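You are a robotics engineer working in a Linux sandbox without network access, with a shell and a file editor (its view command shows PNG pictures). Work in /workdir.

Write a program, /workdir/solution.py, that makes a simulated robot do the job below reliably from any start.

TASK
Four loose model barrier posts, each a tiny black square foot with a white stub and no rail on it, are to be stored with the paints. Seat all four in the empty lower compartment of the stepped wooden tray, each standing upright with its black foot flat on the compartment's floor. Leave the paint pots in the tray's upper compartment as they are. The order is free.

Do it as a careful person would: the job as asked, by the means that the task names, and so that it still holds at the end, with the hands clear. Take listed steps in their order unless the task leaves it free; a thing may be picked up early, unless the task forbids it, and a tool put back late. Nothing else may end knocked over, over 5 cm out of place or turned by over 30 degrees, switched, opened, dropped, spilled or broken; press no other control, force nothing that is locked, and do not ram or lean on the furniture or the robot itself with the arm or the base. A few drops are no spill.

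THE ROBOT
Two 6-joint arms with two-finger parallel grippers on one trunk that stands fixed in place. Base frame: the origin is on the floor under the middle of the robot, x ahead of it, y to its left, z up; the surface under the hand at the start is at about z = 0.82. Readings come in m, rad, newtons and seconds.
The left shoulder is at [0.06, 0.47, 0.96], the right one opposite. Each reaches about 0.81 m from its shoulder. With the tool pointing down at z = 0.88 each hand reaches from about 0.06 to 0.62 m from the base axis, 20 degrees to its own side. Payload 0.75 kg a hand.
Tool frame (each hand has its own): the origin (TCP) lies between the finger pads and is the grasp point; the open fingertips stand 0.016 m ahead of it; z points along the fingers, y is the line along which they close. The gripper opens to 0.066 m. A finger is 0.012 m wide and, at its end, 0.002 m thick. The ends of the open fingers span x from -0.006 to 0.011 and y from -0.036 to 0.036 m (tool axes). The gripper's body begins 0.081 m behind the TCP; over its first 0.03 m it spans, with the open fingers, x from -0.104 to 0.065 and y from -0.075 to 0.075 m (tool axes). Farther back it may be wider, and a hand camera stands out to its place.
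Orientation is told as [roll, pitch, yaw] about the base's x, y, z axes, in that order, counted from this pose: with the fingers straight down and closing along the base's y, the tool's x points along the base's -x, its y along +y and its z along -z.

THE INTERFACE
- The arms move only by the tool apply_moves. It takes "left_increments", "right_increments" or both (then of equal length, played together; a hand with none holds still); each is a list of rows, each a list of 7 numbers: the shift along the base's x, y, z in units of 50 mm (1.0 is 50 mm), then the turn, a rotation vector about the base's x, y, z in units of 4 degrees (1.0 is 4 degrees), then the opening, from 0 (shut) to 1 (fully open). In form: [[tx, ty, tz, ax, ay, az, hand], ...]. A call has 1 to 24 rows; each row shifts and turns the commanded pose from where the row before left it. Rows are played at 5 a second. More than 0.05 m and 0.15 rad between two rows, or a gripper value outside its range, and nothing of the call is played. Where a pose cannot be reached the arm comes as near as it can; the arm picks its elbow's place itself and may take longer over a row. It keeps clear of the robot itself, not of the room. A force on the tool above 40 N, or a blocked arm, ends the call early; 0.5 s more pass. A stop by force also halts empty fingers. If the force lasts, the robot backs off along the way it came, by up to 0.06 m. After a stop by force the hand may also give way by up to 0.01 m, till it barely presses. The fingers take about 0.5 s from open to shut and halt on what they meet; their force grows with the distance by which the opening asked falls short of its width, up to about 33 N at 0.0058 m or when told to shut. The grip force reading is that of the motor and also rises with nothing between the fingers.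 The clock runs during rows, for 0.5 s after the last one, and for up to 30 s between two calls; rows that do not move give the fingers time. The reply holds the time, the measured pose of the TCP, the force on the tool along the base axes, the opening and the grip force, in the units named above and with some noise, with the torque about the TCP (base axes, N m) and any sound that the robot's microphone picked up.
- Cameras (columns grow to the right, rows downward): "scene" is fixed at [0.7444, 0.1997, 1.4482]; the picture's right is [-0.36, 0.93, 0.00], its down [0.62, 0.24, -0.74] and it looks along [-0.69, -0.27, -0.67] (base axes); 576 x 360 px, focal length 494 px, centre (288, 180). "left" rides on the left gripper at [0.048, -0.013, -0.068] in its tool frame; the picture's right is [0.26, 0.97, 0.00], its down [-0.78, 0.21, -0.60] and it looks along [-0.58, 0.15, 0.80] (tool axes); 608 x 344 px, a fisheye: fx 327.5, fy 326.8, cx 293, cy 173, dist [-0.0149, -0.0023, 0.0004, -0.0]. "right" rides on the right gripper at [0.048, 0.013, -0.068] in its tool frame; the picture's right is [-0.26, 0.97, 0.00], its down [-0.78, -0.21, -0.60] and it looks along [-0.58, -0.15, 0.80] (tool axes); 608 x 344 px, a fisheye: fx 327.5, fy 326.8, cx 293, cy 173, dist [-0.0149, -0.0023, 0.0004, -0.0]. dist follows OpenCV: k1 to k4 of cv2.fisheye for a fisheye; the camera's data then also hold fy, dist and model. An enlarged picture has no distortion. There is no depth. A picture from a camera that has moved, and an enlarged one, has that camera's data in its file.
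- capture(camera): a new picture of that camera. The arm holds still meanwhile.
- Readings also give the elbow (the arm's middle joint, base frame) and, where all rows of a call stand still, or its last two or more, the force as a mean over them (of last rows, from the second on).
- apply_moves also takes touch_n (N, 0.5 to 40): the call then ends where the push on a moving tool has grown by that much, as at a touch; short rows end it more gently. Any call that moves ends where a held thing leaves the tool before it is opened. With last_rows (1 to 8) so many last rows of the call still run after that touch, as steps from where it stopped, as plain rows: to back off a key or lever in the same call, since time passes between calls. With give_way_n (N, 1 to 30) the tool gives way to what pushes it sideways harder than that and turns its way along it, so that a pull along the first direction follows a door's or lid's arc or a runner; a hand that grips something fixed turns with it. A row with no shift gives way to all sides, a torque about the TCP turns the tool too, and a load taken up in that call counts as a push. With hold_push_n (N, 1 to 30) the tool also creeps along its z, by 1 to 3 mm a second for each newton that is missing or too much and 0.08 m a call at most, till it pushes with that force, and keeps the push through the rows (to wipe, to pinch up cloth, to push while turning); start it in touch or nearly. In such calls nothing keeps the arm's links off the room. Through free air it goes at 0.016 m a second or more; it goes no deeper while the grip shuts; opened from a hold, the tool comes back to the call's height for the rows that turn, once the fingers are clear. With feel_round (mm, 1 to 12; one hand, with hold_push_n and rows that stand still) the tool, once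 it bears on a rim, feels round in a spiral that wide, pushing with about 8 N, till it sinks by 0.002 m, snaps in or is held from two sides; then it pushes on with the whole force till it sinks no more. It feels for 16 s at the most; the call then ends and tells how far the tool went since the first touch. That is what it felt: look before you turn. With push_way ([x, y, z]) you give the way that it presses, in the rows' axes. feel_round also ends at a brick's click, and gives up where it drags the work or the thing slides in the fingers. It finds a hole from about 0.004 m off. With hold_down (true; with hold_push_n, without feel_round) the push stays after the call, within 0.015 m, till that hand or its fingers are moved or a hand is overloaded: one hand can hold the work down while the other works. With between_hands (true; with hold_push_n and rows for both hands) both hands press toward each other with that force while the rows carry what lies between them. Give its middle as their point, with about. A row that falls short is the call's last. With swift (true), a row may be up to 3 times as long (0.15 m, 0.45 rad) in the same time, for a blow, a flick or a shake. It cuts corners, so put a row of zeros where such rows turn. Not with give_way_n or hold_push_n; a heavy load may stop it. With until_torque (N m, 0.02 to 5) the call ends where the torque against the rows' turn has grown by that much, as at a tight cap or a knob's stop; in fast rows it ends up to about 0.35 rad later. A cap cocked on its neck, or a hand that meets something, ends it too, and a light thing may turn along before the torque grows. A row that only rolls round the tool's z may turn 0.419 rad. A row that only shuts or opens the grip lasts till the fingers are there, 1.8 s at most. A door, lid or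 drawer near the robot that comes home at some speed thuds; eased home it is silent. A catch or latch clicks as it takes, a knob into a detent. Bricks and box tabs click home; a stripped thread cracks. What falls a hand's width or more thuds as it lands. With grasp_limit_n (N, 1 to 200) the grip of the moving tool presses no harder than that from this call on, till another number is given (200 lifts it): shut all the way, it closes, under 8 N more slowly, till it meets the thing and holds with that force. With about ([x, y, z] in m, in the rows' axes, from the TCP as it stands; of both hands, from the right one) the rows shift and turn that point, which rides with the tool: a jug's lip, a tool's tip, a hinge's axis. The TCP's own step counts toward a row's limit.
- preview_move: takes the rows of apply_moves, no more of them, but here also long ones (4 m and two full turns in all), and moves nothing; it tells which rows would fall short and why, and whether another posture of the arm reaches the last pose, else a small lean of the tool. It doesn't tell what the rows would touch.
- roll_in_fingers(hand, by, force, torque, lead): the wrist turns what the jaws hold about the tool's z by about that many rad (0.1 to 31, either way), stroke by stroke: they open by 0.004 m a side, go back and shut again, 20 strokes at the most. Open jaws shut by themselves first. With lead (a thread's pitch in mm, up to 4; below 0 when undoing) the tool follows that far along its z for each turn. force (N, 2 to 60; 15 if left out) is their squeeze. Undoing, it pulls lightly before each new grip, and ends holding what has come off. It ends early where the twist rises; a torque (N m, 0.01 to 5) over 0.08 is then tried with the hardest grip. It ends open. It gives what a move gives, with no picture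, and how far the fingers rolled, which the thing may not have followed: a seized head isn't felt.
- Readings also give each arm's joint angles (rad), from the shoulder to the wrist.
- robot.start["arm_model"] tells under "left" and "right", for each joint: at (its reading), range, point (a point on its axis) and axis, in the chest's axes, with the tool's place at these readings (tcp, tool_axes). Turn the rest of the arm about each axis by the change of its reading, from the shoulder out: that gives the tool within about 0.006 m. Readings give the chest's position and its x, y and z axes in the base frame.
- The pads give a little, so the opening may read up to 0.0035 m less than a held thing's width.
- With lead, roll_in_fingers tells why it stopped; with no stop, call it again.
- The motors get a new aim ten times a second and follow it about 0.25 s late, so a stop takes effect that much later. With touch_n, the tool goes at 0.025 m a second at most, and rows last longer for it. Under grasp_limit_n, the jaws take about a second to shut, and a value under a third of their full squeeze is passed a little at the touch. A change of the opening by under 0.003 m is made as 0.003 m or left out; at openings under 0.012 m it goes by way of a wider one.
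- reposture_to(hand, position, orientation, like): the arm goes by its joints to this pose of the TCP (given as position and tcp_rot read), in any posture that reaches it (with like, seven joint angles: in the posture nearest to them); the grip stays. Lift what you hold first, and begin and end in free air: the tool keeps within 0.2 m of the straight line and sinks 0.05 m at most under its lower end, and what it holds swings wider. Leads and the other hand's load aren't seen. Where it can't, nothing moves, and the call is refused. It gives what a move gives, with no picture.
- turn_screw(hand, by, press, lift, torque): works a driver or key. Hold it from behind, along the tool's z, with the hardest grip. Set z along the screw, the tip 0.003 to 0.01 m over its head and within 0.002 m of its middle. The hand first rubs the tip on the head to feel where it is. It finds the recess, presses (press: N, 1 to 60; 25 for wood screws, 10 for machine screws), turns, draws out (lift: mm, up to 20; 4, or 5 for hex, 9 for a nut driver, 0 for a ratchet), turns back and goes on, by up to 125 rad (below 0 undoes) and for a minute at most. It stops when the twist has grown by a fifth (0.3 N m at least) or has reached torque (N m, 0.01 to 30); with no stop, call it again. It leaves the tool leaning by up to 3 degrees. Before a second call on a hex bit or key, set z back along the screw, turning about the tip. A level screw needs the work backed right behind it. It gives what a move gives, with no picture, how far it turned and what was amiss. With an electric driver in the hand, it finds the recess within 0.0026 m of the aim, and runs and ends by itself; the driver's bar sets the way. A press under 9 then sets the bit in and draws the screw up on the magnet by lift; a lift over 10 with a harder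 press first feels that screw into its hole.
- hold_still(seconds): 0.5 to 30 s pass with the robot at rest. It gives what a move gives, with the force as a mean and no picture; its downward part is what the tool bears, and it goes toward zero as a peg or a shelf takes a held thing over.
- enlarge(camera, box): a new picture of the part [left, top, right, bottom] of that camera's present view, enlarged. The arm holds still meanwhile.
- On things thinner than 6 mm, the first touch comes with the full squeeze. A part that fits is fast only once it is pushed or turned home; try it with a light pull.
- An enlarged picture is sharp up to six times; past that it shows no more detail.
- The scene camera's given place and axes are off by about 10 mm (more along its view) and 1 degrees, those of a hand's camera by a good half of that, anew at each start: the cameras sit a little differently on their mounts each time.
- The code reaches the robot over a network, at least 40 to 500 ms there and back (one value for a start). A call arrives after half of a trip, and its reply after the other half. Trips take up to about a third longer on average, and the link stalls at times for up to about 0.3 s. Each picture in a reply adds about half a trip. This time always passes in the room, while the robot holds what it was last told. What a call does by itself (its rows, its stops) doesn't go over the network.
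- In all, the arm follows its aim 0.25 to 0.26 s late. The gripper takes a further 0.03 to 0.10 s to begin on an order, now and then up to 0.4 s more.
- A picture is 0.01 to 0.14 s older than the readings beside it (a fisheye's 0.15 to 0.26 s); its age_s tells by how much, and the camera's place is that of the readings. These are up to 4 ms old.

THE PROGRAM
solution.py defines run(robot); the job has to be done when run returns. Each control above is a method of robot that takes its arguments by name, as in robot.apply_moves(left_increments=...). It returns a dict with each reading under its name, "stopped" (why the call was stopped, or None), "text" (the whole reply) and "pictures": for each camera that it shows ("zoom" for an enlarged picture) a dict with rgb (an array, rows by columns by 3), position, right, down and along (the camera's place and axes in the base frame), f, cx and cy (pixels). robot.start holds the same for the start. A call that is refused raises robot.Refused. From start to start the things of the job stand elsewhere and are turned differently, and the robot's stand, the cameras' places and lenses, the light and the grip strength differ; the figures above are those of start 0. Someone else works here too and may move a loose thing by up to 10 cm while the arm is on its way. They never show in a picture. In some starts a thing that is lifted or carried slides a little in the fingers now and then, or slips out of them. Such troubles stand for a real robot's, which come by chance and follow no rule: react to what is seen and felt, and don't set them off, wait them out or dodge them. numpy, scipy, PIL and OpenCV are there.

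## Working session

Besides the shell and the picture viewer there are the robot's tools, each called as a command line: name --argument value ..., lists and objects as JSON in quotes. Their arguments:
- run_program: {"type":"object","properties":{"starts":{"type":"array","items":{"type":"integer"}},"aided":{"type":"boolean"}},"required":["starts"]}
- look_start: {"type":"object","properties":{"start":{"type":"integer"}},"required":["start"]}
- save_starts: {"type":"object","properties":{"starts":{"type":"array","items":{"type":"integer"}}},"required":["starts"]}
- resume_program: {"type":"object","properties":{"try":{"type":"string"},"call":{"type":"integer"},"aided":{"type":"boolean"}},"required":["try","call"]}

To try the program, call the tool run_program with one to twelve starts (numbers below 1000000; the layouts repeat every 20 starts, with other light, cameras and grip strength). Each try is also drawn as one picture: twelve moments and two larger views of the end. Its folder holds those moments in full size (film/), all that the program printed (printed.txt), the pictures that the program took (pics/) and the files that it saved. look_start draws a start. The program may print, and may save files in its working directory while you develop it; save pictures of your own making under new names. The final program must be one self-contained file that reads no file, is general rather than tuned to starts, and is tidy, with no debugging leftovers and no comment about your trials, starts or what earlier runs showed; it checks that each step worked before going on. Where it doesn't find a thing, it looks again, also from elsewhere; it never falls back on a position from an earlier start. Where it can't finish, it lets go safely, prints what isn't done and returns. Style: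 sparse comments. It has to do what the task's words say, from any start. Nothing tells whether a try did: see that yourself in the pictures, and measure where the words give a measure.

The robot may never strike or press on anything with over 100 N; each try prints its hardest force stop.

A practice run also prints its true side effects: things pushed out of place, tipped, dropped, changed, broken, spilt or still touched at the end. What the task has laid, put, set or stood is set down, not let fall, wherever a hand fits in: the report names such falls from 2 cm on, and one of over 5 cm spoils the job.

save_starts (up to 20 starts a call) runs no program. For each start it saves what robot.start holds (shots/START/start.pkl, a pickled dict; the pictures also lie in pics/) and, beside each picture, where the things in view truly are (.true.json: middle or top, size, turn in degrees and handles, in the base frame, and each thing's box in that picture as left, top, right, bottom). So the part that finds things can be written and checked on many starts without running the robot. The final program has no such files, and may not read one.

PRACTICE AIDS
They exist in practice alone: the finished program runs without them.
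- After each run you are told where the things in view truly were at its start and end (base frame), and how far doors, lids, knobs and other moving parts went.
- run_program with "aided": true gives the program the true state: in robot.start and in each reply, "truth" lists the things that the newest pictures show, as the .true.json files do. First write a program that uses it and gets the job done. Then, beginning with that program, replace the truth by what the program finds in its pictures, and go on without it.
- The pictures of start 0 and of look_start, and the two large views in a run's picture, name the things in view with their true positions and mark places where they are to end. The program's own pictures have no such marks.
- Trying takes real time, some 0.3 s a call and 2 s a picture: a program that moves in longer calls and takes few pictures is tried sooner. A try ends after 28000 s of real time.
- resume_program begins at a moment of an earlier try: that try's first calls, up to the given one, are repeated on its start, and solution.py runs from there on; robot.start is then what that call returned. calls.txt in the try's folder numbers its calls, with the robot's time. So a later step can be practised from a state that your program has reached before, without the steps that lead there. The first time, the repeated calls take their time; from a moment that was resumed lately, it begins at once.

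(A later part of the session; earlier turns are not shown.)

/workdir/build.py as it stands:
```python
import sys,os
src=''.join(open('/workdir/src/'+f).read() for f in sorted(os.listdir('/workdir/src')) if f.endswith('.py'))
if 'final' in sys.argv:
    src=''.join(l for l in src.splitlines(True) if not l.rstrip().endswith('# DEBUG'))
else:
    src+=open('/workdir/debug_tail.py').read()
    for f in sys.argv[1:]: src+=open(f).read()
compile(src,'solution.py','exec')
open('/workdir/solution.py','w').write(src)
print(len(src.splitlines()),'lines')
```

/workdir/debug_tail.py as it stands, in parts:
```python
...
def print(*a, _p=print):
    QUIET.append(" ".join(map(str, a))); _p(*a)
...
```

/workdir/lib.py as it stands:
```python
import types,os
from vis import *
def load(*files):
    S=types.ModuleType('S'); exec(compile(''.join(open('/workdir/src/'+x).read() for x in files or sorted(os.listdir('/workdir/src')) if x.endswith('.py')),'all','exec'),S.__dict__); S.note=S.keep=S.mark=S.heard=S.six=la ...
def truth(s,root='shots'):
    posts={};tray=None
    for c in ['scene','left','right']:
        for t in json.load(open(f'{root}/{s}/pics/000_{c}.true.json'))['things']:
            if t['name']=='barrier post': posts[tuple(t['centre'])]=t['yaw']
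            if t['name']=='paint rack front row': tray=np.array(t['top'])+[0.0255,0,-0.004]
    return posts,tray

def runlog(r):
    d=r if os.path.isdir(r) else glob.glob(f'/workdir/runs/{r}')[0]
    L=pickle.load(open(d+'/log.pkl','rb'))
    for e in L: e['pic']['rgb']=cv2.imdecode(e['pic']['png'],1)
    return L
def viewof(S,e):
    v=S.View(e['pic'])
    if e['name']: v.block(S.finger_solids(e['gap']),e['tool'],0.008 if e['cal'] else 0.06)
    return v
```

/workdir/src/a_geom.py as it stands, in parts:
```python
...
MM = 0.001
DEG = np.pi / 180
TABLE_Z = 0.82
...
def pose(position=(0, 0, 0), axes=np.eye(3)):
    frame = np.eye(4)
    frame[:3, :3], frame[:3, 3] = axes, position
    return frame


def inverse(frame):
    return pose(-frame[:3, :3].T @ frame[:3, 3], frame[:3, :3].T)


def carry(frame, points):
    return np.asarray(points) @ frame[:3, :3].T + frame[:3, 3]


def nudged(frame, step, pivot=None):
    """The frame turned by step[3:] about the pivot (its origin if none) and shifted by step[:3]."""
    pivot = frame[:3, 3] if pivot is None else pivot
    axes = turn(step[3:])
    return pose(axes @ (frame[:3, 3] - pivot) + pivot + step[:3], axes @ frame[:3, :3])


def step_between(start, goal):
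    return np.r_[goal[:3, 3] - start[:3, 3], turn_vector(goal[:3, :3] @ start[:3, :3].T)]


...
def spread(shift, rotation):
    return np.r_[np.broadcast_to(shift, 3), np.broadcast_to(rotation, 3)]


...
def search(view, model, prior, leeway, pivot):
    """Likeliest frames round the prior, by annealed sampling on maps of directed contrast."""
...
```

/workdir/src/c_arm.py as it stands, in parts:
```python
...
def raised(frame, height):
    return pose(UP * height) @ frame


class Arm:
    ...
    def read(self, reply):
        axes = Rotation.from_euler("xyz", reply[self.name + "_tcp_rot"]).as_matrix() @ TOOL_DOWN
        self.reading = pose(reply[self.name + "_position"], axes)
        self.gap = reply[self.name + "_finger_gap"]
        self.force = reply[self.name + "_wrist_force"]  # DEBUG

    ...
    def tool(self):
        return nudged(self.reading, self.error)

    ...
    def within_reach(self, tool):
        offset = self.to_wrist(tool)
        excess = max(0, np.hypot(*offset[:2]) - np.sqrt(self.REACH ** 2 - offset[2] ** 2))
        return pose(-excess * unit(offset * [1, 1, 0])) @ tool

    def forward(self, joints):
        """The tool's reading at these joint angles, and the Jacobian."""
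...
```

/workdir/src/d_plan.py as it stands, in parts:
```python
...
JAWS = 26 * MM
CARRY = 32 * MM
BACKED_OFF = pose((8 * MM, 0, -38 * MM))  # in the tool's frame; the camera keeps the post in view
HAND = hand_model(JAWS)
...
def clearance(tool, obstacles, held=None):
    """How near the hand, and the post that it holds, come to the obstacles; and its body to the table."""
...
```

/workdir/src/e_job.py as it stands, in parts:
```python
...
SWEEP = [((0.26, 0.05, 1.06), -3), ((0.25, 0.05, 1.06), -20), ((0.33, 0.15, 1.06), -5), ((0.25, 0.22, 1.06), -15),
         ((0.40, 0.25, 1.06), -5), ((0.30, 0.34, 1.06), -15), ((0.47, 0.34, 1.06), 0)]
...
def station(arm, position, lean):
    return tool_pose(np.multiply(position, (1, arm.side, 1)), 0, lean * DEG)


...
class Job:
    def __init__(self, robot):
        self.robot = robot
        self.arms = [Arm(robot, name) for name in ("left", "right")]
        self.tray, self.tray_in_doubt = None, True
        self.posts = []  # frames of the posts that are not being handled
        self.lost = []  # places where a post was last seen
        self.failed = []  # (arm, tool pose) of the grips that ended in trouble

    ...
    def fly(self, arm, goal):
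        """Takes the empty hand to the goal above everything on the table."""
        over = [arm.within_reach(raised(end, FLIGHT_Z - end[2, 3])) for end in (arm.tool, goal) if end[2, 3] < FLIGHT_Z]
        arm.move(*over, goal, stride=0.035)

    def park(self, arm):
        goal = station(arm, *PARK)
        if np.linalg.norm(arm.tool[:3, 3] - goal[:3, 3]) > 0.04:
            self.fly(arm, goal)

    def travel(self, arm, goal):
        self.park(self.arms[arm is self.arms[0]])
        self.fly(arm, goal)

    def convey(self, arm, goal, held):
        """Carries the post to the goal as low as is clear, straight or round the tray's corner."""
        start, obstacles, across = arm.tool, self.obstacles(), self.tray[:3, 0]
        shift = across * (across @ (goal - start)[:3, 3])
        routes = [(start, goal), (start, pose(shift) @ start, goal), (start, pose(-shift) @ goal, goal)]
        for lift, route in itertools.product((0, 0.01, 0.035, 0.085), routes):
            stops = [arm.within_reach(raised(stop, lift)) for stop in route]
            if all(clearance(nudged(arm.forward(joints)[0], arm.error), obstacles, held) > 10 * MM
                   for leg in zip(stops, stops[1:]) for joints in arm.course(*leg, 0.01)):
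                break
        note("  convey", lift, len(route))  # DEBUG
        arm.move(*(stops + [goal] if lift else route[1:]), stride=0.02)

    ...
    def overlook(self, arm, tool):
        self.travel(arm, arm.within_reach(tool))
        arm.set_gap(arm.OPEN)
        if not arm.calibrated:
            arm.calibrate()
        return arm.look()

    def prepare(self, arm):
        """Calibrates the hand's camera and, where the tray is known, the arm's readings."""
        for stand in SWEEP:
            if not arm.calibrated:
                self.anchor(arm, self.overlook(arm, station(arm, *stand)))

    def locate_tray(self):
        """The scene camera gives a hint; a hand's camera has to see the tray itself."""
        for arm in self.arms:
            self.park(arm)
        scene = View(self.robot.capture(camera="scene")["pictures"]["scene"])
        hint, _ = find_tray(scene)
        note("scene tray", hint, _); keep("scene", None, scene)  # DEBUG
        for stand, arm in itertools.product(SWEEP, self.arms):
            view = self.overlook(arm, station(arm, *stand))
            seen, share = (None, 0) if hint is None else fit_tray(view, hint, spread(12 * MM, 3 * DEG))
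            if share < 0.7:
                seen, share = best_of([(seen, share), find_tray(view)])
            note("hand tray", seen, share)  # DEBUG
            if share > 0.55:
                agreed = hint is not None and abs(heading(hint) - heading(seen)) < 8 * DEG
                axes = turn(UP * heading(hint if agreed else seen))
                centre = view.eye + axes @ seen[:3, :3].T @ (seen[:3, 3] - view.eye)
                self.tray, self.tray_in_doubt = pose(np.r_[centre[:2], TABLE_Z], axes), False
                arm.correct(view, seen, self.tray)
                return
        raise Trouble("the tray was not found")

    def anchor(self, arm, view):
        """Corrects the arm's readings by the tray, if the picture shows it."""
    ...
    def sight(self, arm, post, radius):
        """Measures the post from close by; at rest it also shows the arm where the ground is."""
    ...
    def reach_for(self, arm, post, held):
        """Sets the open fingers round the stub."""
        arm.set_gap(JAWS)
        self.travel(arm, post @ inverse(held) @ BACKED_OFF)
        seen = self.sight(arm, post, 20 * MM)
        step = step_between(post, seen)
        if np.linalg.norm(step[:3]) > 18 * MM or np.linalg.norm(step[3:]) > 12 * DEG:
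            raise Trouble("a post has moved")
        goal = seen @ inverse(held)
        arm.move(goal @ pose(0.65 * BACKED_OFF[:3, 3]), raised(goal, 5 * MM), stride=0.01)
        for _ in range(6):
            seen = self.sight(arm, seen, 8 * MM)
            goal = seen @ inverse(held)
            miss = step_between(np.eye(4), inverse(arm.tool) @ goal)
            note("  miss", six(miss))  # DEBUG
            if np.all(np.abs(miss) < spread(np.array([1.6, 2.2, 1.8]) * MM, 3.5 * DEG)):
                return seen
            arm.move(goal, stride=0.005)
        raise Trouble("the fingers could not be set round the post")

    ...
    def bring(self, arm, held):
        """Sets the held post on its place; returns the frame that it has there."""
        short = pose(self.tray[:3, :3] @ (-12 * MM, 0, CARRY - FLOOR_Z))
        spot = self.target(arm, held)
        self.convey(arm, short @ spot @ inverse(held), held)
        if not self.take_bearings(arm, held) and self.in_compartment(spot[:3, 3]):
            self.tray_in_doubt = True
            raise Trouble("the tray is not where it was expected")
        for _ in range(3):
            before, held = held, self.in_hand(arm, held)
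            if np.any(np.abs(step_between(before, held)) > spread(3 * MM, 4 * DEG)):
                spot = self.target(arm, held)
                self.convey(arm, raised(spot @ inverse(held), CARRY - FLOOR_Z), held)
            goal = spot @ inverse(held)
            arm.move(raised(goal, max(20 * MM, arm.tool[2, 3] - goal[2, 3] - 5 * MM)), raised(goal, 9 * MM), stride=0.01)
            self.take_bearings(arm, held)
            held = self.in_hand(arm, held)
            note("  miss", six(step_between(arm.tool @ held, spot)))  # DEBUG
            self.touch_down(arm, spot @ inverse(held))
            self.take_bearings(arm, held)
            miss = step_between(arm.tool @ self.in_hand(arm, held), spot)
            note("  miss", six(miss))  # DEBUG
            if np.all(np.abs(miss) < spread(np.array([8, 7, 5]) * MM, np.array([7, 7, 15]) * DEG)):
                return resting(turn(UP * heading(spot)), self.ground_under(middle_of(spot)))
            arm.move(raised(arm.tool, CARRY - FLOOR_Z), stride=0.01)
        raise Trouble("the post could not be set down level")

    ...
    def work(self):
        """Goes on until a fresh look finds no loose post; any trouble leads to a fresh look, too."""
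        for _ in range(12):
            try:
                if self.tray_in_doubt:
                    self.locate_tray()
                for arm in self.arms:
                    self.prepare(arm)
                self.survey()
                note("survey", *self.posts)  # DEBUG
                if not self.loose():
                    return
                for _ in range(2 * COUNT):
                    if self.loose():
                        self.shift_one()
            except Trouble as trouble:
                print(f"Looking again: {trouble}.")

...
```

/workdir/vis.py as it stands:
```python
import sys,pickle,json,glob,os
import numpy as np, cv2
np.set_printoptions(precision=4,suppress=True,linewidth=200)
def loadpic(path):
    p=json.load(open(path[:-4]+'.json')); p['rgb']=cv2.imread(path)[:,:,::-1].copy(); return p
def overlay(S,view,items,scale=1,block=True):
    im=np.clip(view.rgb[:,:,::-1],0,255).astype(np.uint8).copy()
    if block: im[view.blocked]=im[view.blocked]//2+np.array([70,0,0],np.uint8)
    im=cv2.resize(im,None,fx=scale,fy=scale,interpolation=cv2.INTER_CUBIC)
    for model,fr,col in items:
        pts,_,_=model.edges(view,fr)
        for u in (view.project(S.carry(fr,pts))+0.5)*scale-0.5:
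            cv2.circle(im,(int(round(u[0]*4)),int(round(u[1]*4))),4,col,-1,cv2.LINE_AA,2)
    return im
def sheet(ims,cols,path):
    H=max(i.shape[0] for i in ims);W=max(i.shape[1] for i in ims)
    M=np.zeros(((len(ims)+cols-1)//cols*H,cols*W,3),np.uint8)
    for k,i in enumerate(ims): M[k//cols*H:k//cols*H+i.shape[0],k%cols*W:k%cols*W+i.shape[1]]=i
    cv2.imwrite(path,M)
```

```bash
cd /workdir && cat > q42.py <<'EOF'
from lib import *
import re
S=load(); MM=1e-3; DEG=np.pi/180
rows=[]
for d in sorted(glob.glob('runs/01[3-9]_start*')+glob.glob('runs/02*_start*')):
    if not os.path.exists(d+'/notes.txt'): continue
    L=pickle.load(open(d+'/log.pkl','rb')); N=open(d+'/notes.txt').read().splitlines()
    for i,l in enumerate(N):
        if 'convey' in l and i+1<len(N) and 'anchor' in N[i+1] and 'failed' not in N[i+1]:
            v0=int(l.split()[1][1:]); v1=int(N[i+1].split()[1][1:])
            ch=np.array(re.search(r'change \[(.*?)\]',N[i+1]).group(1).split(),float)
            a,b=L[v0],L[v1]
            ta,tb=S.carry(a['tool'],S.TIP)*1e3,S.carry(b['tool'],S.TIP)*1e3
            dyaw=np.degrees(S.step_between(a['tool'],b['tool'])[5])
            rows.append((d[5:],v1,b['name'],ta[2],tb[2]-ta[2],ch[2],tb[2]+ch[2]-863,ch[0],ch[1],dyaw,np.linalg.norm(tb[:2]-ta[:2]),' '.join(l.split()[-2:])))
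for r in sorted(rows,key=lambda r:r[6]): print('%-12s v%-3d %-5s z0 %.0f sag %5.1f anchor dz %5.1f total %5.1f dx %5.1f dy %5.1f turn %4.0f dist %3.0f %s'%r)
EOF
python3 q42.py
```

```text
016_start14  v58  right z0 863 sag -12.7 anchor dz  -7.1 total -19.6 dx -20.5 dy   0.1 turn  -88 dist 205 0 3
016_start3   v36  right z0 864 sag -14.1 anchor dz  -3.2 total -16.7 dx   2.0 dy   2.0 turn -152 dist 166 0 3
016_start2   v45  right z0 867 sag -15.7 anchor dz  -3.8 total -16.0 dx   0.5 dy   1.1 turn  -59 dist 222 0 2
016_start4   v21  left  z0 866 sag -15.7 anchor dz  -2.4 total -15.1 dx   1.2 dy   5.7 turn   21 dist 249 0 3
016_start8   v14  left  z0 864 sag -10.1 anchor dz  -1.6 total -11.2 dx  -0.7 dy   2.0 turn   44 dist 175 0 3
016_start2   v22  left  z0 861 sag  -6.4 anchor dz  -2.5 total -10.5 dx  -0.8 dy   1.0 turn  139 dist  65 0 2
016_start14  v36  left  z0 864 sag -11.5 anchor dz   0.7 total -10.3 dx   6.2 dy   2.4 turn  -60 dist 186 0 3
016_start5   v18  left  z0 862 sag  -6.4 anchor dz  -2.6 total  -9.7 dx  -3.1 dy  -3.3 turn  -79 dist 131 0 2
016_start14  v18  left  z0 864 sag  -7.2 anchor dz  -2.7 total  -9.3 dx   2.0 dy   4.1 turn   64 dist 138 0 2
015_start0   v23  left  z0 862 sag  -4.7 anchor dz  -3.0 total  -9.2 dx  -2.1 dy  -2.9 turn  163 dist 138 0 3
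016_start4   v60  left  z0 864 sag -10.5 anchor dz   0.6 total  -9.1 dx   0.0 dy  -1.0 turn  -48 dist 128 0 3
016_start5   v40  left  z0 864 sag -13.3 anchor dz   3.2 total  -8.9 dx   0.2 dy   0.8 turn   36 dist 182 0.01 2
015_start6   v28  left  z0 862 sag  -4.3 anchor dz  -2.9 total  -8.7 dx   1.5 dy  -1.4 turn -164 dist 112 0 2
016_start3   v25  right z0 862 sag  -6.2 anchor dz  -1.1 total  -8.6 dx   0.1 dy  -3.3 turn  141 dist 123 0 2
015_start1   v16  right z0 863 sag  -7.6 anchor dz  -0.6 total  -8.4 dx  -0.5 dy  -2.3 turn  -64 dist 121 0 2
015_start1   v63  right z0 863 sag  -5.4 anchor dz  -3.2 total  -8.3 dx   1.2 dy  -2.1 turn  108 dist 142 0 3
015_start11  v52  right z0 860 sag  -3.9 anchor dz  -1.0 total  -7.8 dx   0.5 dy   0.3 turn   41 dist 173 0.01 2
015_start13  v55  left  z0 859 sag   2.0 anchor dz  -5.6 total  -7.7 dx  -0.4 dy   0.0 turn  140 dist 147 0 2
015_start1   v53  left  z0 863 sag  -5.4 anchor dz  -2.0 total  -7.5 dx   1.5 dy  -1.6 turn  -93 dist 181 0 3
015_start11  v41  left  z0 864 sag  -9.9 anchor dz   2.0 total  -7.0 dx   1.2 dy   0.5 turn -162 dist 185 0 3
015_start10  v24  left  z0 863 sag  -5.0 anchor dz  -1.3 total  -6.7 dx  -8.0 dy  -5.8 turn  -77 dist  94 0 2
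015_start13  v20  left  z0 863 sag  -4.6 anchor dz  -1.4 total  -6.2 dx  -0.3 dy  -1.5 turn   34 dist 159 0 2
015_start6   v14  left  z0 865 sag  -8.2 anchor dz   0.2 total  -6.2 dx  -3.8 dy  -0.2 turn  -19 dist 108 0.01 3
015_start10  v34  left  z0 862 sag  -2.6 anchor dz  -2.2 total  -5.9 dx   2.2 dy   0.9 turn  -32 dist  76 0 2
015_start13  v66  left  z0 863 sag  -4.5 anchor dz  -0.4 total  -5.2 dx   1.8 dy   1.8 turn   33 dist  90 0 3
016_start5   v29  right z0 864 sag  -8.7 anchor dz   2.9 total  -5.1 dx  -4.2 dy   2.5 turn  -94 dist  91 0 3
016_start4   v49  right z0 863 sag  -4.1 anchor dz  -0.6 total  -4.9 dx   0.3 dy  -0.8 turn -125 dist  88 0 2
016_start5   v51  right z0 863 sag  -7.9 anchor dz   3.6 total  -4.7 dx  -0.1 dy  -0.5 turn  -68 dist 191 0.01 3
015_start1   v43  left  z0 861 sag  -0.2 anchor dz  -2.8 total  -4.6 dx  -3.9 dy  -4.8 turn  -36 dist 139 0 2
015_start0   v45  right z0 862 sag  -2.4 anchor dz  -0.4 total  -4.2 dx   3.8 dy   0.2 turn   89 dist 118 0 3
016_start8   v47  right z0 862 sag  -3.2 anchor dz   0.1 total  -4.0 dx   0.2 dy   0.3 turn  -33 dist 154 0 2
015_start6   v38  left  z0 863 sag  -4.3 anchor dz   0.2 total  -3.9 dx   1.6 dy   0.0 turn   13 dist  77 0 2
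015_start11  v30  right z0 861 sag  -3.3 anchor dz   2.4 total  -3.0 dx  -2.9 dy   4.0 turn  -72 dist 155 0 2
015_start10  v54  right z0 862 sag  -4.4 anchor dz   2.2 total  -2.9 dx   2.7 dy   0.2 turn  -92 dist 146 0.01 3
015_start0   v34  right z0 862 sag  -2.8 anchor dz   1.1 total  -2.6 dx  -4.5 dy  -5.6 turn  -56 dist  99 0 2
016_start3   v14  left  z0 864 sag  -4.5 anchor dz   1.6 total  -2.4 dx  -1.4 dy  -1.0 turn -179 dist  88 0 2
015_start11  v19  left  z0 864 sag  -6.0 anchor dz   2.6 total  -2.3 dx  -1.2 dy   1.3 turn  -80 dist 110 0 2
015_start13  v42  right z0 861 sag   0.6 anchor dz  -0.2 total  -1.9 dx   0.8 dy   0.0 turn  -39 dist 116 0 2
016_start8   v25  right z0 860 sag   1.7 anchor dz  -0.7 total  -1.6 dx  -1.4 dy   4.1 turn    2 dist 167 0 2
015_start6   v49  right z0 860 sag  -4.2 anchor dz   6.2 total  -0.9 dx  -5.1 dy   3.9 turn  -89 dist  88 0 2
016_start14  v47  right z0 864 sag  -5.5 anchor dz   3.2 total  -0.9 dx  -0.4 dy  -4.7 turn   38 dist 113 0 3
016_start8   v36  left  z0 859 sag   5.9 anchor dz  -1.7 total   0.3 dx   0.9 dy  -0.8 turn   72 dist  96 0 2
015_start10  v44  right z0 863 sag   2.0 anchor dz  -0.6 total   1.0 dx  -1.3 dy   1.6 turn   -8 dist 129 0 2
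016_start3   v47  left  z0 860 sag   3.6 anchor dz   1.5 total   1.6 dx   0.6 dy  -0.0 turn  -50 dist  96 0 2
015_start13  v31  right z0 856 sag   9.6 anchor dz   1.4 total   4.1 dx   0.2 dy  -2.7 turn    4 dist 134 0 2
016_start2   v34  right z0 857 sag  10.1 anchor dz   0.2 total   4.6 dx   1.9 dy  -3.5 turn   16 dist 189 0 2
016_start4   v35  right z0 859 sag   8.9 anchor dz  -0.5 total   4.6 dx   0.2 dy   0.3 turn  -89 dist 138 0 2
016_start2   v56  left  z0 857 sag  10.9 anchor dz   0.2 total   5.4 dx   1.6 dy  -0.4 turn   22 dist 130 0 2
015_start0   v55  left  z0 857 sag  14.4 anchor dz   0.0 total   8.4 dx  -0.6 dy   0.2 turn   52 dist 188 0 2
```

```bash
cd /workdir && python3 - <<'EOF'
def sub(p,a,b):
    s=open(p).read(); assert s.count(a)==1,(p,a,s.count(a)); open(p,'w').write(s.replace(a,b))
sub('src/d_plan.py','CARRY = 32 * MM\n','CARRY = 42 * MM\nSAG = 10 * MM  # the soft joints may let the hand sink this far on its way\n')
p='src/e_job.py'
sub(p,'''            if all(clearance(nudged(arm.forward(joints)[0], arm.error), obstacles, held) > 10 * MM
''','''            if all(clearance(raised(nudged(arm.forward(joints)[0], arm.error), -SAG), obstacles, held) > 10 * MM
''')
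sub(p,'''        self.tray, self.tray_in_doubt = None, True
''','''        self.tray = None
''')
sub(p,'''        """Calibrates the hand's camera and, where the tray is known, the arm's readings."""
        for stand in SWEEP:
            if not arm.calibrated:
                self.anchor(arm, self.overlook(arm, station(arm, *stand)))
''','''        """Calibrates the hand's camera and, by the tray, the arm's readings."""
        for stand in SWEEP:
            if self.anchor(arm, self.overlook(arm, station(arm, *stand))) and arm.calibrated:
                return
''')
sub(p,'''            self.park(arm)
        scene =''','''            self.park(arm)
            arm.error = np.zeros(6)
        scene =''')
sub(p,'''                self.tray, self.tray_in_doubt = pose(np.r_[centre[:2], TABLE_Z], axes), False
''','''                self.tray = pose(np.r_[centre[:2], TABLE_Z], axes)
''')
sub(p,'''            self.tray_in_doubt = True
''','')
sub(p,'''                if self.tray_in_doubt:
                    self.locate_tray()
''','''                self.locate_tray()
''')
sub(p,'''max(20 * MM, arm.tool[2, 3] - goal[2, 3] - 5 * MM)''','''max(26 * MM, arm.tool[2, 3] - goal[2, 3] - 5 * MM)''')
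EOF
python3 build.py
cat > q43.py <<'EOF'
from lib import *
import re
S=load(); MM=1e-3; DEG=np.pi/180
rows=[]
for d in sorted(glob.glob('runs/01[5-9]_start*')+glob.glob('runs/02*_start*')):
    if not os.path.exists(d+'/notes.txt'): continue
    L=pickle.load(open(d+'/log.pkl','rb')); N=open(d+'/notes.txt').read().splitlines()
    for i,l in enumerate(N):
        if 'choose' in l and i+1<len(N) and 'sight' in N[i+1]:
            v1=int(N[i+1].split()[1][1:])
            ch=np.array(re.search(r'\[(.*?)\]',N[i+1]).group(1).split(),float)
            tb=S.carry(L[v1]['tool'],S.TIP)*1e3
            rows.append((d[5:],v1,tb[2]-820,ch[2],tb[2]-820-ch[2],ch[0],ch[1],l.split('>')[1]))
for r in sorted(rows,key=lambda r:r[4])[:8]+sorted(rows,key=lambda r:-np.hypot(r[5],r[6]))[:6]: print('%-12s v%-3d tip %.0f dz %5.1f true %5.1f dx %5.1f dy %5.1f %s'%r)
EOF
python3 q43.py
```

```text
1178 lines
016_start2   v29  tip 28 dz   9.5 true  19.0 dx  -0.2 dy   5.2  0.4 right lean 18 narrow False
016_start14  v43  tip 35 dz  11.1 true  23.5 dx   3.4 dy   6.8  0.4 right lean 18 narrow False
015_start13  v27  tip 31 dz   6.6 true  24.6 dx   1.4 dy   1.8  0.4 right lean 18 narrow False
016_start14  v32  tip 33 dz   6.7 true  26.4 dx  -0.1 dy  -0.3  1.7 left lean 18 narrow False
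015_start0   v30  tip 36 dz   9.3 true  26.8 dx   6.4 dy   3.7  0.4 right lean 12 narrow False
015_start11  v37  tip 30 dz   2.8 true  26.8 dx  -2.5 dy  -2.4  1.3 left lean 18 narrow False
015_start6   v45  tip 34 dz   6.7 true  27.5 dx   9.4 dy   3.5  0.4 right lean 18 narrow False
015_start11  v14  tip 32 dz   4.4 true  27.5 dx   2.0 dy   0.6  0.4 left lean 18 narrow False
016_start14  v54  tip 50 dz  -6.9 true  56.4 dx -16.3 dy   0.1  1.5 right lean 24 narrow False
016_start5   v25  tip 35 dz   2.4 true  32.5 dx  10.6 dy  -0.1  0.4 right lean 18 narrow False
015_start6   v45  tip 34 dz   6.7 true  27.5 dx   9.4 dy   3.5  0.4 right lean 18 narrow False
016_start2   v18  tip 35 dz   3.9 true  31.3 dx   8.1 dy   4.9  0.4 left lean 18 narrow False
015_start6   v10  tip 43 dz   6.3 true  37.1 dx   7.6 dy  -4.4  0.4 left lean 18 narrow False
016_start14  v43  tip 35 dz  11.1 true  23.5 dx   3.4 dy   6.8  0.4 right lean 18 narrow False
```

```bash
cd /workdir && python3 - <<'EOF'
def sub(p,a,b):
    s=open(p).read(); assert s.count(a)==1,(p,a,s.count(a)); open(p,'w').write(s.replace(a,b))
p='src/e_job.py'
sub(p,'''        self.travel(arm, post @ inverse(held) @ BACKED_OFF)
''','''        self.travel(arm, raised(post @ inverse(held) @ BACKED_OFF, 1.5 * SAG))
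''')
sub(p,'''        self.park(self.arms[arm is self.arms[0]])
        self.fly(arm, goal)
''','''        self.park(self.arms[arm is self.arms[0]])
        self.fly(arm, arm.within_reach(goal))
''')
sub(p,'''        self.travel(arm, arm.within_reach(tool))
''','''        self.travel(arm, tool)
''')
EOF
python3 build.py
```

```text
1178 lines
```

run_program --starts '[14,15,17,18,19,9]' --aided true

```text
start 14: the program ran to its end; ended at 395 s after 167 calls; force stops 0; side effects: none; picture: runs/017_start14/film.png
truly, at the start (base frame, m): barrier post middle [0.316, 0.234, 0.829], turned 65.0 degrees; paint rack front row top [0.474, 0.0, 0.824], turned -90.0 degrees; barrier post middle [0.328, 0.122, 0.829], turned 119.0 degrees; barrier post middle [0.399, -0.189, 0.829], turned -40.0 degrees; barrier post middle [0.376, -0.235, 0.829], turned -94.0 degrees; dusty sand pot lid middle [0.528, -0.104, 0.908], turned -102.0 degrees; dusty sand paint pot middle [0.527, -0.104, 0.885], turned -102.0 degrees; slate blue pot lid middle [0.528, -0.052, 0.908], turned -79.0 degrees; slate blue paint pot middle [0.527, -0.052, 0.885], turned -79.0 degrees; moss green pot lid middle [0.528, 0.0, 0.908], turned -86.0 degrees; moss green paint pot middle [0.527, 0.0, 0.885], turned -86.0 degrees; yellow ochre pot lid middle [0.528, 0.104, 0.908], turned -100.0 degrees; red oxide pot lid middle [0.528, 0.052, 0.908], turned -93.0 degrees; paint rack middle [0.5, 0.0, 0.852], turned -90.0 degrees; yellow ochre paint pot middle [0.527, 0.104, 0.885], turned -100.0 degrees; red oxide paint pot middle [0.527, 0.052, 0.885], turned -93.0 degrees
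truly, at the end (base frame, m): barrier post middle [0.474, 0.046, 0.834], turned 0.0 degrees; paint rack front row top [0.475, 0.0, 0.824], turned -90.0 degrees; barrier post middle [0.474, 0.087, 0.834], turned 180.0 degrees; barrier post middle [0.475, -0.088, 0.834], turned 0.0 degrees; barrier post middle [0.475, -0.049, 0.834], turned 180.0 degrees; diorama base board middle [0.41, 0.48, 0.824], turned -90.0 degrees; ruler middle [0.58, 0.48, 0.821], turned -90.0 degrees; dusty sand pot lid middle [0.528, -0.104, 0.908], turned -102.0 degrees; yellow ochre pot lid middle [0.528, 0.104, 0.908], turned -100.0 degrees; dusty sand paint pot middle [0.528, -0.104, 0.885], turned -102.0 degrees
Looking again: a post is not where it was expected.
All four posts stand in the tray's lower compartment.
cpu 151

start 15: the program ran to its end; ended at 271 s after 141 calls; force stops 0; side effects: none; picture: runs/017_start15/film.png
truly, at the start (base frame, m): barrier post middle [0.366, 0.242, 0.829], turned 169.0 degrees; paint rack front row top [0.475, 0.05, 0.824], turned -90.0 degrees; barrier post middle [0.329, 0.212, 0.829], turned -101.0 degrees; barrier post middle [0.388, 0.099, 0.829], turned 91.0 degrees; barrier post middle [0.372, -0.24, 0.829], turned -93.0 degrees; yellow ochre pot lid middle [0.528, 0.154, 0.908], turned -100.0 degrees; dusty sand pot lid middle [0.527, -0.054, 0.908], turned -102.0 degrees; slate blue pot lid middle [0.527, -0.002, 0.908], turned -79.0 degrees; yellow ochre paint pot middle [0.528, 0.154, 0.885], turned -100.0 degrees; red oxide pot lid middle [0.528, 0.102, 0.908], turned -93.0 degrees; dusty sand paint pot middle [0.527, -0.054, 0.885], turned -102.0 degrees; moss green pot lid middle [0.528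, 0.05, 0.908], turned -86.0 degrees; slate blue paint pot middle [0.527, -0.002, 0.885], turned -79.0 degrees; red oxide paint pot middle [0.528, 0.102, 0.885], turned -93.0 degrees; moss green paint pot middle [0.528, 0.05, 0.885], turned -86.0 degrees; paint rack middle [0.5, 0.05, 0.852], turned -90.0 degrees
truly, at the end (base frame, m): barrier post middle [0.473, 0.06, 0.834], turned 0.0 degrees; paint rack front row top [0.475, 0.05, 0.824], turned -90.0 degrees; barrier post middle [0.476, 0.098, 0.834], turned 180.0 degrees; barrier post middle [0.475, 0.139, 0.834], turned -180.0 degrees; barrier post middle [0.475, -0.047, 0.834], turned 0.0 degrees; diorama base board middle [0.41, 0.53, 0.824], turned -90.0 degrees; yellow ochre pot lid middle [0.528, 0.154, 0.908], turned -100.0 degrees; yellow ochre paint pot middle [0.528, 0.154, 0.885], turned -100.0 degrees; ruler middle [0.58, 0.53, 0.821], turned -90.0 degrees; red oxide pot lid middle [0.528, 0.102, 0.908], turned -93.0 degrees
All four posts stand in the tray's lower compartment.
cpu 94

start 17: the program ran to its end; ended at 248 s after 137 calls; force stops 0; side effects: none; picture: runs/017_start17/film.png
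truly, at the start (base frame, m): barrier post middle [0.38, 0.304, 0.829], turned 25.0 degrees; paint rack front row top [0.424, 0.05, 0.824], turned -90.0 degrees; barrier post middle [0.275, 0.193, 0.829], turned 177.0 degrees; barrier post middle [0.337, -0.135, 0.829], turned 77.0 degrees; barrier post middle [0.397, -0.177, 0.829], turned -79.0 degrees; dusty sand pot lid middle [0.478, -0.054, 0.908], turned -102.0 degrees; slate blue pot lid middle [0.478, -0.002, 0.908], turned -79.0 degrees; dusty sand paint pot middle [0.477, -0.054, 0.885], turned -102.0 degrees; slate blue paint pot middle [0.477, -0.002, 0.885], turned -79.0 degrees; yellow ochre pot lid middle [0.478, 0.154, 0.908], turned -100.0 degrees; moss green pot lid middle [0.478, 0.05, 0.908], turned -86.0 degrees; red oxide pot lid middle [0.478, 0.102, 0.908], turned -93.0 degrees; yellow ochre paint pot middle [0.477, 0.154, 0.885], turned -100.0 degrees; moss green paint pot middle [0.477, 0.05, 0.885], turned -86.0 degrees; red oxide paint pot middle [0.477, 0.102, 0.885], turned -93.0 degrees; paint rack middle [0.45, 0.05, 0.852], turned -90.0 degrees
truly, at the end (base frame, m): barrier post middle [0.424, 0.098, 0.834], turned 0.0 degrees; paint rack front row top [0.425, 0.05, 0.824], turned -90.0 degrees; barrier post middle [0.424, 0.138, 0.834], turned 180.0 degrees; barrier post middle [0.424, -0.037, 0.834], turned -180.0 degrees; barrier post middle [0.426, 0.001, 0.834], turned -180.0 degrees; diorama base board middle [0.36, 0.53, 0.824], turned -90.0 degrees; yellow ochre pot lid middle [0.478, 0.154, 0.908], turned -100.0 degrees; yellow ochre paint pot middle [0.478, 0.154, 0.885], turned -100.0 degrees; ruler middle [0.53, 0.53, 0.821], turned -90.0 degrees; red oxide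 pot lid middle [0.478, 0.102, 0.908], turned -93.0 degrees; sanding block middle [0.58, 0.31, 0.835], turned 0.0 degrees; red oxide paint pot middle [0.478, 0.102, 0.885], turned -93.0 degrees; dusty sand pot lid middle [0.478, -0.054, 0.908], turned -102.0 degrees
All four posts stand in the tray's lower compartment.
cpu 89

start 18: the program ran to its end; ended at 475 s after 208 calls; force stops 0; side effects: none; picture: runs/017_start18/film.png
truly, at the start (base frame, m): barrier post middle [0.402, 0.253, 0.829], turned -43.0 degrees; paint rack front row top [0.474, 0.0, 0.824], turned -90.0 degrees; barrier post middle [0.333, 0.005, 0.829], turned -172.0 degrees; barrier post middle [0.352, -0.101, 0.829], turned -30.0 degrees; barrier post middle [0.405, -0.115, 0.829], turned -168.0 degrees; yellow ochre pot lid middle [0.528, 0.104, 0.908], turned -100.0 degrees; red oxide pot lid middle [0.528, 0.052, 0.908], turned -93.0 degrees; yellow ochre paint pot middle [0.527, 0.104, 0.885], turned -100.0 degrees; red oxide paint pot middle [0.527, 0.052, 0.885], turned -93.0 degrees; moss green pot lid middle [0.528, 0.0, 0.908], turned -86.0 degrees; moss green paint pot middle [0.527, 0.0, 0.885], turned -86.0 degrees; slate blue pot lid middle [0.528, -0.052, 0.908], turned -79.0 degrees; paint rack middle [0.5, 0.0, 0.852], turned -90.0 degrees; dusty sand pot lid middle [0.528, -0.104, 0.908], turned -102.0 degrees; slate blue paint pot middle [0.527, -0.052, 0.885], turned -79.0 degrees; dusty sand paint pot middle [0.527, -0.104, 0.885], turned -102.0 degrees
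truly, at the end (base frame, m): barrier post middle [0.475, 0.089, 0.834], turned 0.0 degrees; paint rack front row top [0.474, 0.0, 0.824], turned -90.0 degrees; barrier post middle [0.474, -0.088, 0.834], turned -180.0 degrees; barrier post middle [0.474, -0.04, 0.834], turned 0.0 degrees; barrier post middle [0.474, 0.001, 0.834], turned -179.0 degrees; diorama base board middle [0.41, 0.48, 0.824], turned -90.0 degrees; ruler middle [0.58, 0.48, 0.821], turned -90.0 degrees; dusty sand pot lid middle [0.527, -0.104, 0.908], turned -102.0 degrees; yellow ochre pot lid middle [0.527, 0.104, 0.908], turned -100.0 degrees
Looking again: a post is not where it was expected.
Looking again: the fingers could not be set round the post.
All four posts stand in the tray's lower compartment.
cpu 180

start 19: the program ran to its end; ended at 283 s after 141 calls; force stops 0; side effects: none; picture: runs/017_start19/film.png
truly, at the start (base frame, m): barrier post middle [0.39, -0.045, 0.829], turned 80.0 degrees; paint rack front row top [0.474, -0.05, 0.824], turned -90.0 degrees; barrier post middle [0.414, -0.104, 0.829], turned -158.0 degrees; barrier post middle [0.435, -0.218, 0.829], turned -11.0 degrees; barrier post middle [0.3, -0.205, 0.829], turned 105.0 degrees; yellow ochre pot lid middle [0.528, 0.054, 0.908], turned -100.0 degrees; red oxide pot lid middle [0.528, 0.002, 0.908], turned -93.0 degrees; yellow ochre paint pot middle [0.528, 0.054, 0.885], turned -100.0 degrees; moss green pot lid middle [0.527, -0.05, 0.908], turned -86.0 degrees; red oxide paint pot middle [0.528, 0.002, 0.885], turned -93.0 degrees; moss green paint pot middle [0.527, -0.05, 0.885], turned -86.0 degrees; slate blue pot lid middle [0.527, -0.102, 0.908],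 turned -79.0 degrees; paint rack middle [0.5, -0.05, 0.852], turned -90.0 degrees; slate blue paint pot middle [0.527, -0.102, 0.885], turned -79.0 degrees; dusty sand pot lid middle [0.527, -0.154, 0.908], turned -102.0 degrees; dusty sand paint pot middle [0.527, -0.154, 0.885], turned -102.0 degrees
truly, at the end (base frame, m): barrier post middle [0.474, 0.036, 0.834], turned 180.0 degrees; paint rack front row top [0.474, -0.05, 0.824], turned -90.0 degrees; barrier post middle [0.474, -0.088, 0.834], turned 180.0 degrees; barrier post middle [0.473, -0.04, 0.834], turned 0.0 degrees; barrier post middle [0.474, -0.139, 0.834], turned -1.0 degrees; diorama base board middle [0.41, 0.43, 0.824], turned -90.0 degrees; dusty sand pot lid middle [0.527, -0.154, 0.908], turned -102.0 degrees; dusty sand paint pot middle [0.527, -0.154, 0.885], turned -102.0 degrees; ruler middle [0.58, 0.43, 0.821], turned -90.0 degrees; slate blue pot lid middle [0.527, -0.102, 0.908], turned -79.0 degrees
All four posts stand in the tray's lower compartment.
cpu 118

start 9: the program ran to its end; ended at 303 s after 133 calls; force stops 0; side effects: none; picture: runs/017_start9/film.png
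truly, at the start (base frame, m): barrier post middle [0.408, 0.152, 0.829], turned 59.0 degrees; paint rack front row top [0.474, 0.0, 0.824], turned -90.0 degrees; barrier post middle [0.362, 0.013, 0.829], turned 91.0 degrees; barrier post middle [0.324, 0.027, 0.829], turned -58.0 degrees; barrier post middle [0.332, -0.204, 0.829], turned 146.0 degrees; yellow ochre pot lid middle [0.528, 0.104, 0.908], turned -100.0 degrees; yellow ochre paint pot middle [0.528, 0.104, 0.885], turned -100.0 degrees; red oxide pot lid middle [0.528, 0.052, 0.908], turned -93.0 degrees; red oxide paint pot middle [0.528, 0.052, 0.885], turned -93.0 degrees; moss green pot lid middle [0.528, 0.0, 0.908], turned -86.0 degrees; moss green paint pot middle [0.527, 0.0, 0.885], turned -86.0 degrees; dusty sand pot lid middle [0.527, -0.104, 0.908], turned -102.0 degrees; slate blue pot lid middle [0.527, -0.052, 0.908], turned -79.0 degrees; paint rack middle [0.5, 0.0, 0.852], turned -90.0 degrees; dusty sand paint pot middle [0.527, -0.104, 0.885], turned -102.0 degrees; slate blue paint pot middle [0.527, -0.052, 0.885], turned -79.0 degrees
truly, at the end (base frame, m): barrier post middle [0.475, 0.087, 0.834], turned 0.0 degrees; paint rack front row top [0.475, 0.0, 0.824], turned -90.0 degrees; barrier post middle [0.474, -0.047, 0.834], turned 0.0 degrees; barrier post middle [0.473, 0.038, 0.834], turned 0.0 degrees; barrier post middle [0.474, -0.089, 0.834], turned 0.0 degrees; diorama base board middle [0.41, 0.48, 0.824], turned -90.0 degrees; ruler middle [0.58, 0.48, 0.821], turned -90.0 degrees; dusty sand pot lid middle [0.527, -0.104, 0.908], turned -102.0 degrees; yellow ochre pot lid middle [0.528, 0.104, 0.908], turned -100.0 degrees
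All four posts stand in the tray's lower compartment.
cpu 86
```

```bash
cd /workdir && grep -n -B22 -A6 "could not be set round" runs/017_start18/notes.txt; python3 q42.py | grep 017 ; python3 q43.py | head -0; grep -h "miss" runs/017_*/notes.txt | wc -l
```

```text
44-185s v34   held 0.65 [-0.0 -0.0 0.1 -0.0 0.1 -0.0] gap 0.0106
45-185s v34   miss [-1.7 2.2 -10.6 0.1 0.6 0.6]
46-189s v34   down [0.1 1.0 3.1 0.2 -0.3 -0.1] [4.0, 2.9, 9.2]
47-190s v34   down [0.5 0.8 3.1 0.2 -0.2 0.2] [3.5, 3.3, 11.0]
48-190s v35   anchor 0.89 change [-0.2 -0.2 0.1 0.2 -0.0 0.3] error [-1.0 -6.5 -1.0 2.2 3.2 -3.9]
49-190s v36   held 0.65 [0.0 -0.1 -0.1 -0.0 -0.0 -0.3] gap 0.0106
50-190s v36   miss [-0.5 -1.8 -0.9 -0.6 0.6 -0.6]
51-196s v37   sight 0.86 [0.8 1.5 0.4 -0.2 -0.1 0.2]
52-196s v37 choose <395 253 820 h137 t0.0> 0.4 left lean 18 narrow False
53-206s v38   sight 0.75 [2.5 -0.4 6.3 -0.5 2.0 -0.6]
54-210s v39   sight 0.84 [0.1 -0.2 0.4 -0.1 0.3 -0.3]
55-210s v39   miss [1.3 -0.2 3.8 0.6 0.3 -0.2]
56-212s v40   sight 0.83 [-0.3 0.1 -0.1 -0.0 -0.0 -0.0]
57-212s v40   miss [2.0 -1.2 0.6 -0.0 0.2 0.1]
58-213s v41   sight 0.84 [0.0 -0.3 0.3 0.1 -0.1 0.0]
59-213s v41   miss [-2.8 0.5 -1.1 -0.3 -0.4 0.3]
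60-215s v42   sight 0.85 [0.2 0.2 -0.4 0.0 -0.0 0.0]
61-215s v42   miss [2.8 -0.4 1.7 0.2 0.3 -0.2]
62-217s v43   sight 0.86 [-0.4 0.3 0.0 0.0 0.1 -0.0]
63-217s v43   miss [-2.2 0.0 -1.8 -0.2 -0.3 0.3]
64-218s v44   sight 0.84 [0.4 -0.2 0.3 0.0 -0.0 0.0]
65-218s v44   miss [3.1 -0.0 1.6 0.2 -0.0 -0.3]
66:Looking again: the fingers could not be set round the post.
67-225s v44 scene tray <506 1 819 h-0 t0.3> 0.8369
68-238s v46 hand tray <504 10 816 h1 t1.3> 0.8126
69-240s v47   anchor 0.81 change [0.4 0.9 0.1 -0.1 0.1 -0.1] error [-0.3 -1.2 7.2 -1.1 0.9 -1.3]
70-250s v48   anchor 0.83 change [-1.5 -3.2 6.6 1.1 3.8 -2.0] error [-1.5 -3.2 6.6 1.1 3.8 -2.0]
71-257s v49   anchor failed
72-257s v50   spot [400 252 820] <398 253 825 h137 t0.7>
017_start14  v63  right z0 876 sag -11.5 anchor dz  -7.2 total  -6.1 dx   4.9 dy  -0.9 turn  -89 dist 204 0 3
017_start17  v39  right z0 872 sag -10.0 anchor dz  -2.0 total  -2.6 dx   4.6 dy   0.0 turn -103 dist 173 0.01 2
017_start15  v52  left  z0 871 sag  -9.6 anchor dz  -1.0 total  -2.2 dx  -0.6 dy  -2.4 turn -168 dist 207 0 3
017_start19  v51  right z0 874 sag -11.8 anchor dz  -1.1 total  -1.5 dx   0.9 dy  -0.5 turn   10 dist 177 0.01 2
017_start14  v17  left  z0 875 sag  -9.8 anchor dz  -3.6 total  -1.3 dx   1.6 dy   8.6 turn   64 dist 137 0 2
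017_start19  v18  right z0 875 sag -11.4 anchor dz  -1.5 total  -1.3 dx   0.4 dy   0.0 turn -105 dist 172 0 2
017_start17  v17  left  z0 875 sag -13.7 anchor dz   0.2 total  -1.1 dx  -3.5 dy  -1.2 turn    3 dist 140 0 2
017_start14  v41  left  z0 874 sag -10.2 anchor dz  -0.2 total   0.4 dx   1.9 dy   4.6 turn  -62 dist 183 0 3
017_start17  v51  left  z0 874 sag -11.4 anchor dz   1.2 total   0.7 dx   1.1 dy  -0.2 turn  -25 dist 204 0.01 2
017_start15  v41  left  z0 872 sag  -8.4 anchor dz   0.9 total   1.6 dx  -2.6 dy  -0.3 turn  -79 dist 171 0 2
017_start18  v60  left  z0 875 sag  -8.8 anchor dz  -0.1 total   2.6 dx  -2.3 dy   0.7 turn   45 dist 165 0 3
017_start9   v26  right z0 872 sag  -6.5 anchor dz   0.5 total   3.4 dx   0.4 dy  -4.1 turn -147 dist 168 0 3
017_start18  v82  right z0 871 sag  -4.1 anchor dz  -0.8 total   3.4 dx   1.5 dy  -2.5 turn  -12 dist 123 0 3
017_start17  v28  right z0 872 sag  -7.1 anchor dz   2.4 total   4.2 dx  -0.3 dy  -0.3 turn  103 dist 118 0 3
017_start9   v15  left  z0 872 sag  -3.4 anchor dz  -1.3 total   4.3 dx  -1.5 dy  -5.8 turn  -59 dist  88 0 3
017_start18  v71  right z0 871 sag  -4.4 anchor dz   1.1 total   4.4 dx   3.3 dy  -1.8 turn   29 dist 124 0 2
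017_start9   v37  left  z0 871 sag  -2.8 anchor dz  -0.9 total   4.7 dx  -0.8 dy   1.0 turn   58 dist 137 0 2
017_start14  v52  right z0 872 sag  -7.5 anchor dz   3.9 total   5.2 dx   0.6 dy  -4.5 turn   39 dist 109 0 3
017_start19  v40  right z0 873 sag  -3.6 anchor dz  -0.6 total   5.4 dx   0.8 dy  -0.1 turn  -22 dist  48 0 2
017_start15  v30  right z0 874 sag  -9.7 anchor dz   4.6 total   5.9 dx   3.6 dy  -1.9 turn   92 dist 207 0 3
017_start15  v19  left  z0 871 sag   1.1 anchor dz  -2.7 total   6.4 dx   0.1 dy   0.6 turn   89 dist  85 0 2
017_start9   v48  right z0 870 sag   2.6 anchor dz  -1.9 total   7.5 dx   1.5 dy  -0.0 turn  -92 dist 124 0 2
017_start18  v31  right z0 869 sag   3.0 anchor dz   0.1 total   8.8 dx   2.8 dy  -2.9 turn  -10 dist 125 0 2
017_start19  v29  left  z0 866 sag  11.5 anchor dz   2.9 total  17.9 dx  -1.4 dy  -0.5 turn  100 dist 114 0 3
105Exception ignored on flushing sys.stdout:
BrokenPipeError: [Errno 32] Broken pipe
```

```bash
cd /workdir && python3 - <<'EOF'
def sub(p,a,b):
    s=open(p).read(); assert s.count(a)==1,(p,a,s.count(a)); open(p,'w').write(s.replace(a,b))
p='src/e_job.py'
sub(p,'''        for _ in range(6):
            seen = self.sight(arm, seen, 8 * MM)''','''        for slack in (0, 0, 0.4, 0.8, 1.2, 1.6):
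            seen = self.sight(arm, seen, 8 * MM)''')
sub(p,'''spread(np.array([1.6, 2.2, 1.8]) * MM, 3.5 * DEG)''','''spread(np.add([1.6, 2.2, 1.8], slack) * MM, 3.5 * DEG)''')
EOF
python3 build.py e7.py
```

```text
1204 lines
```

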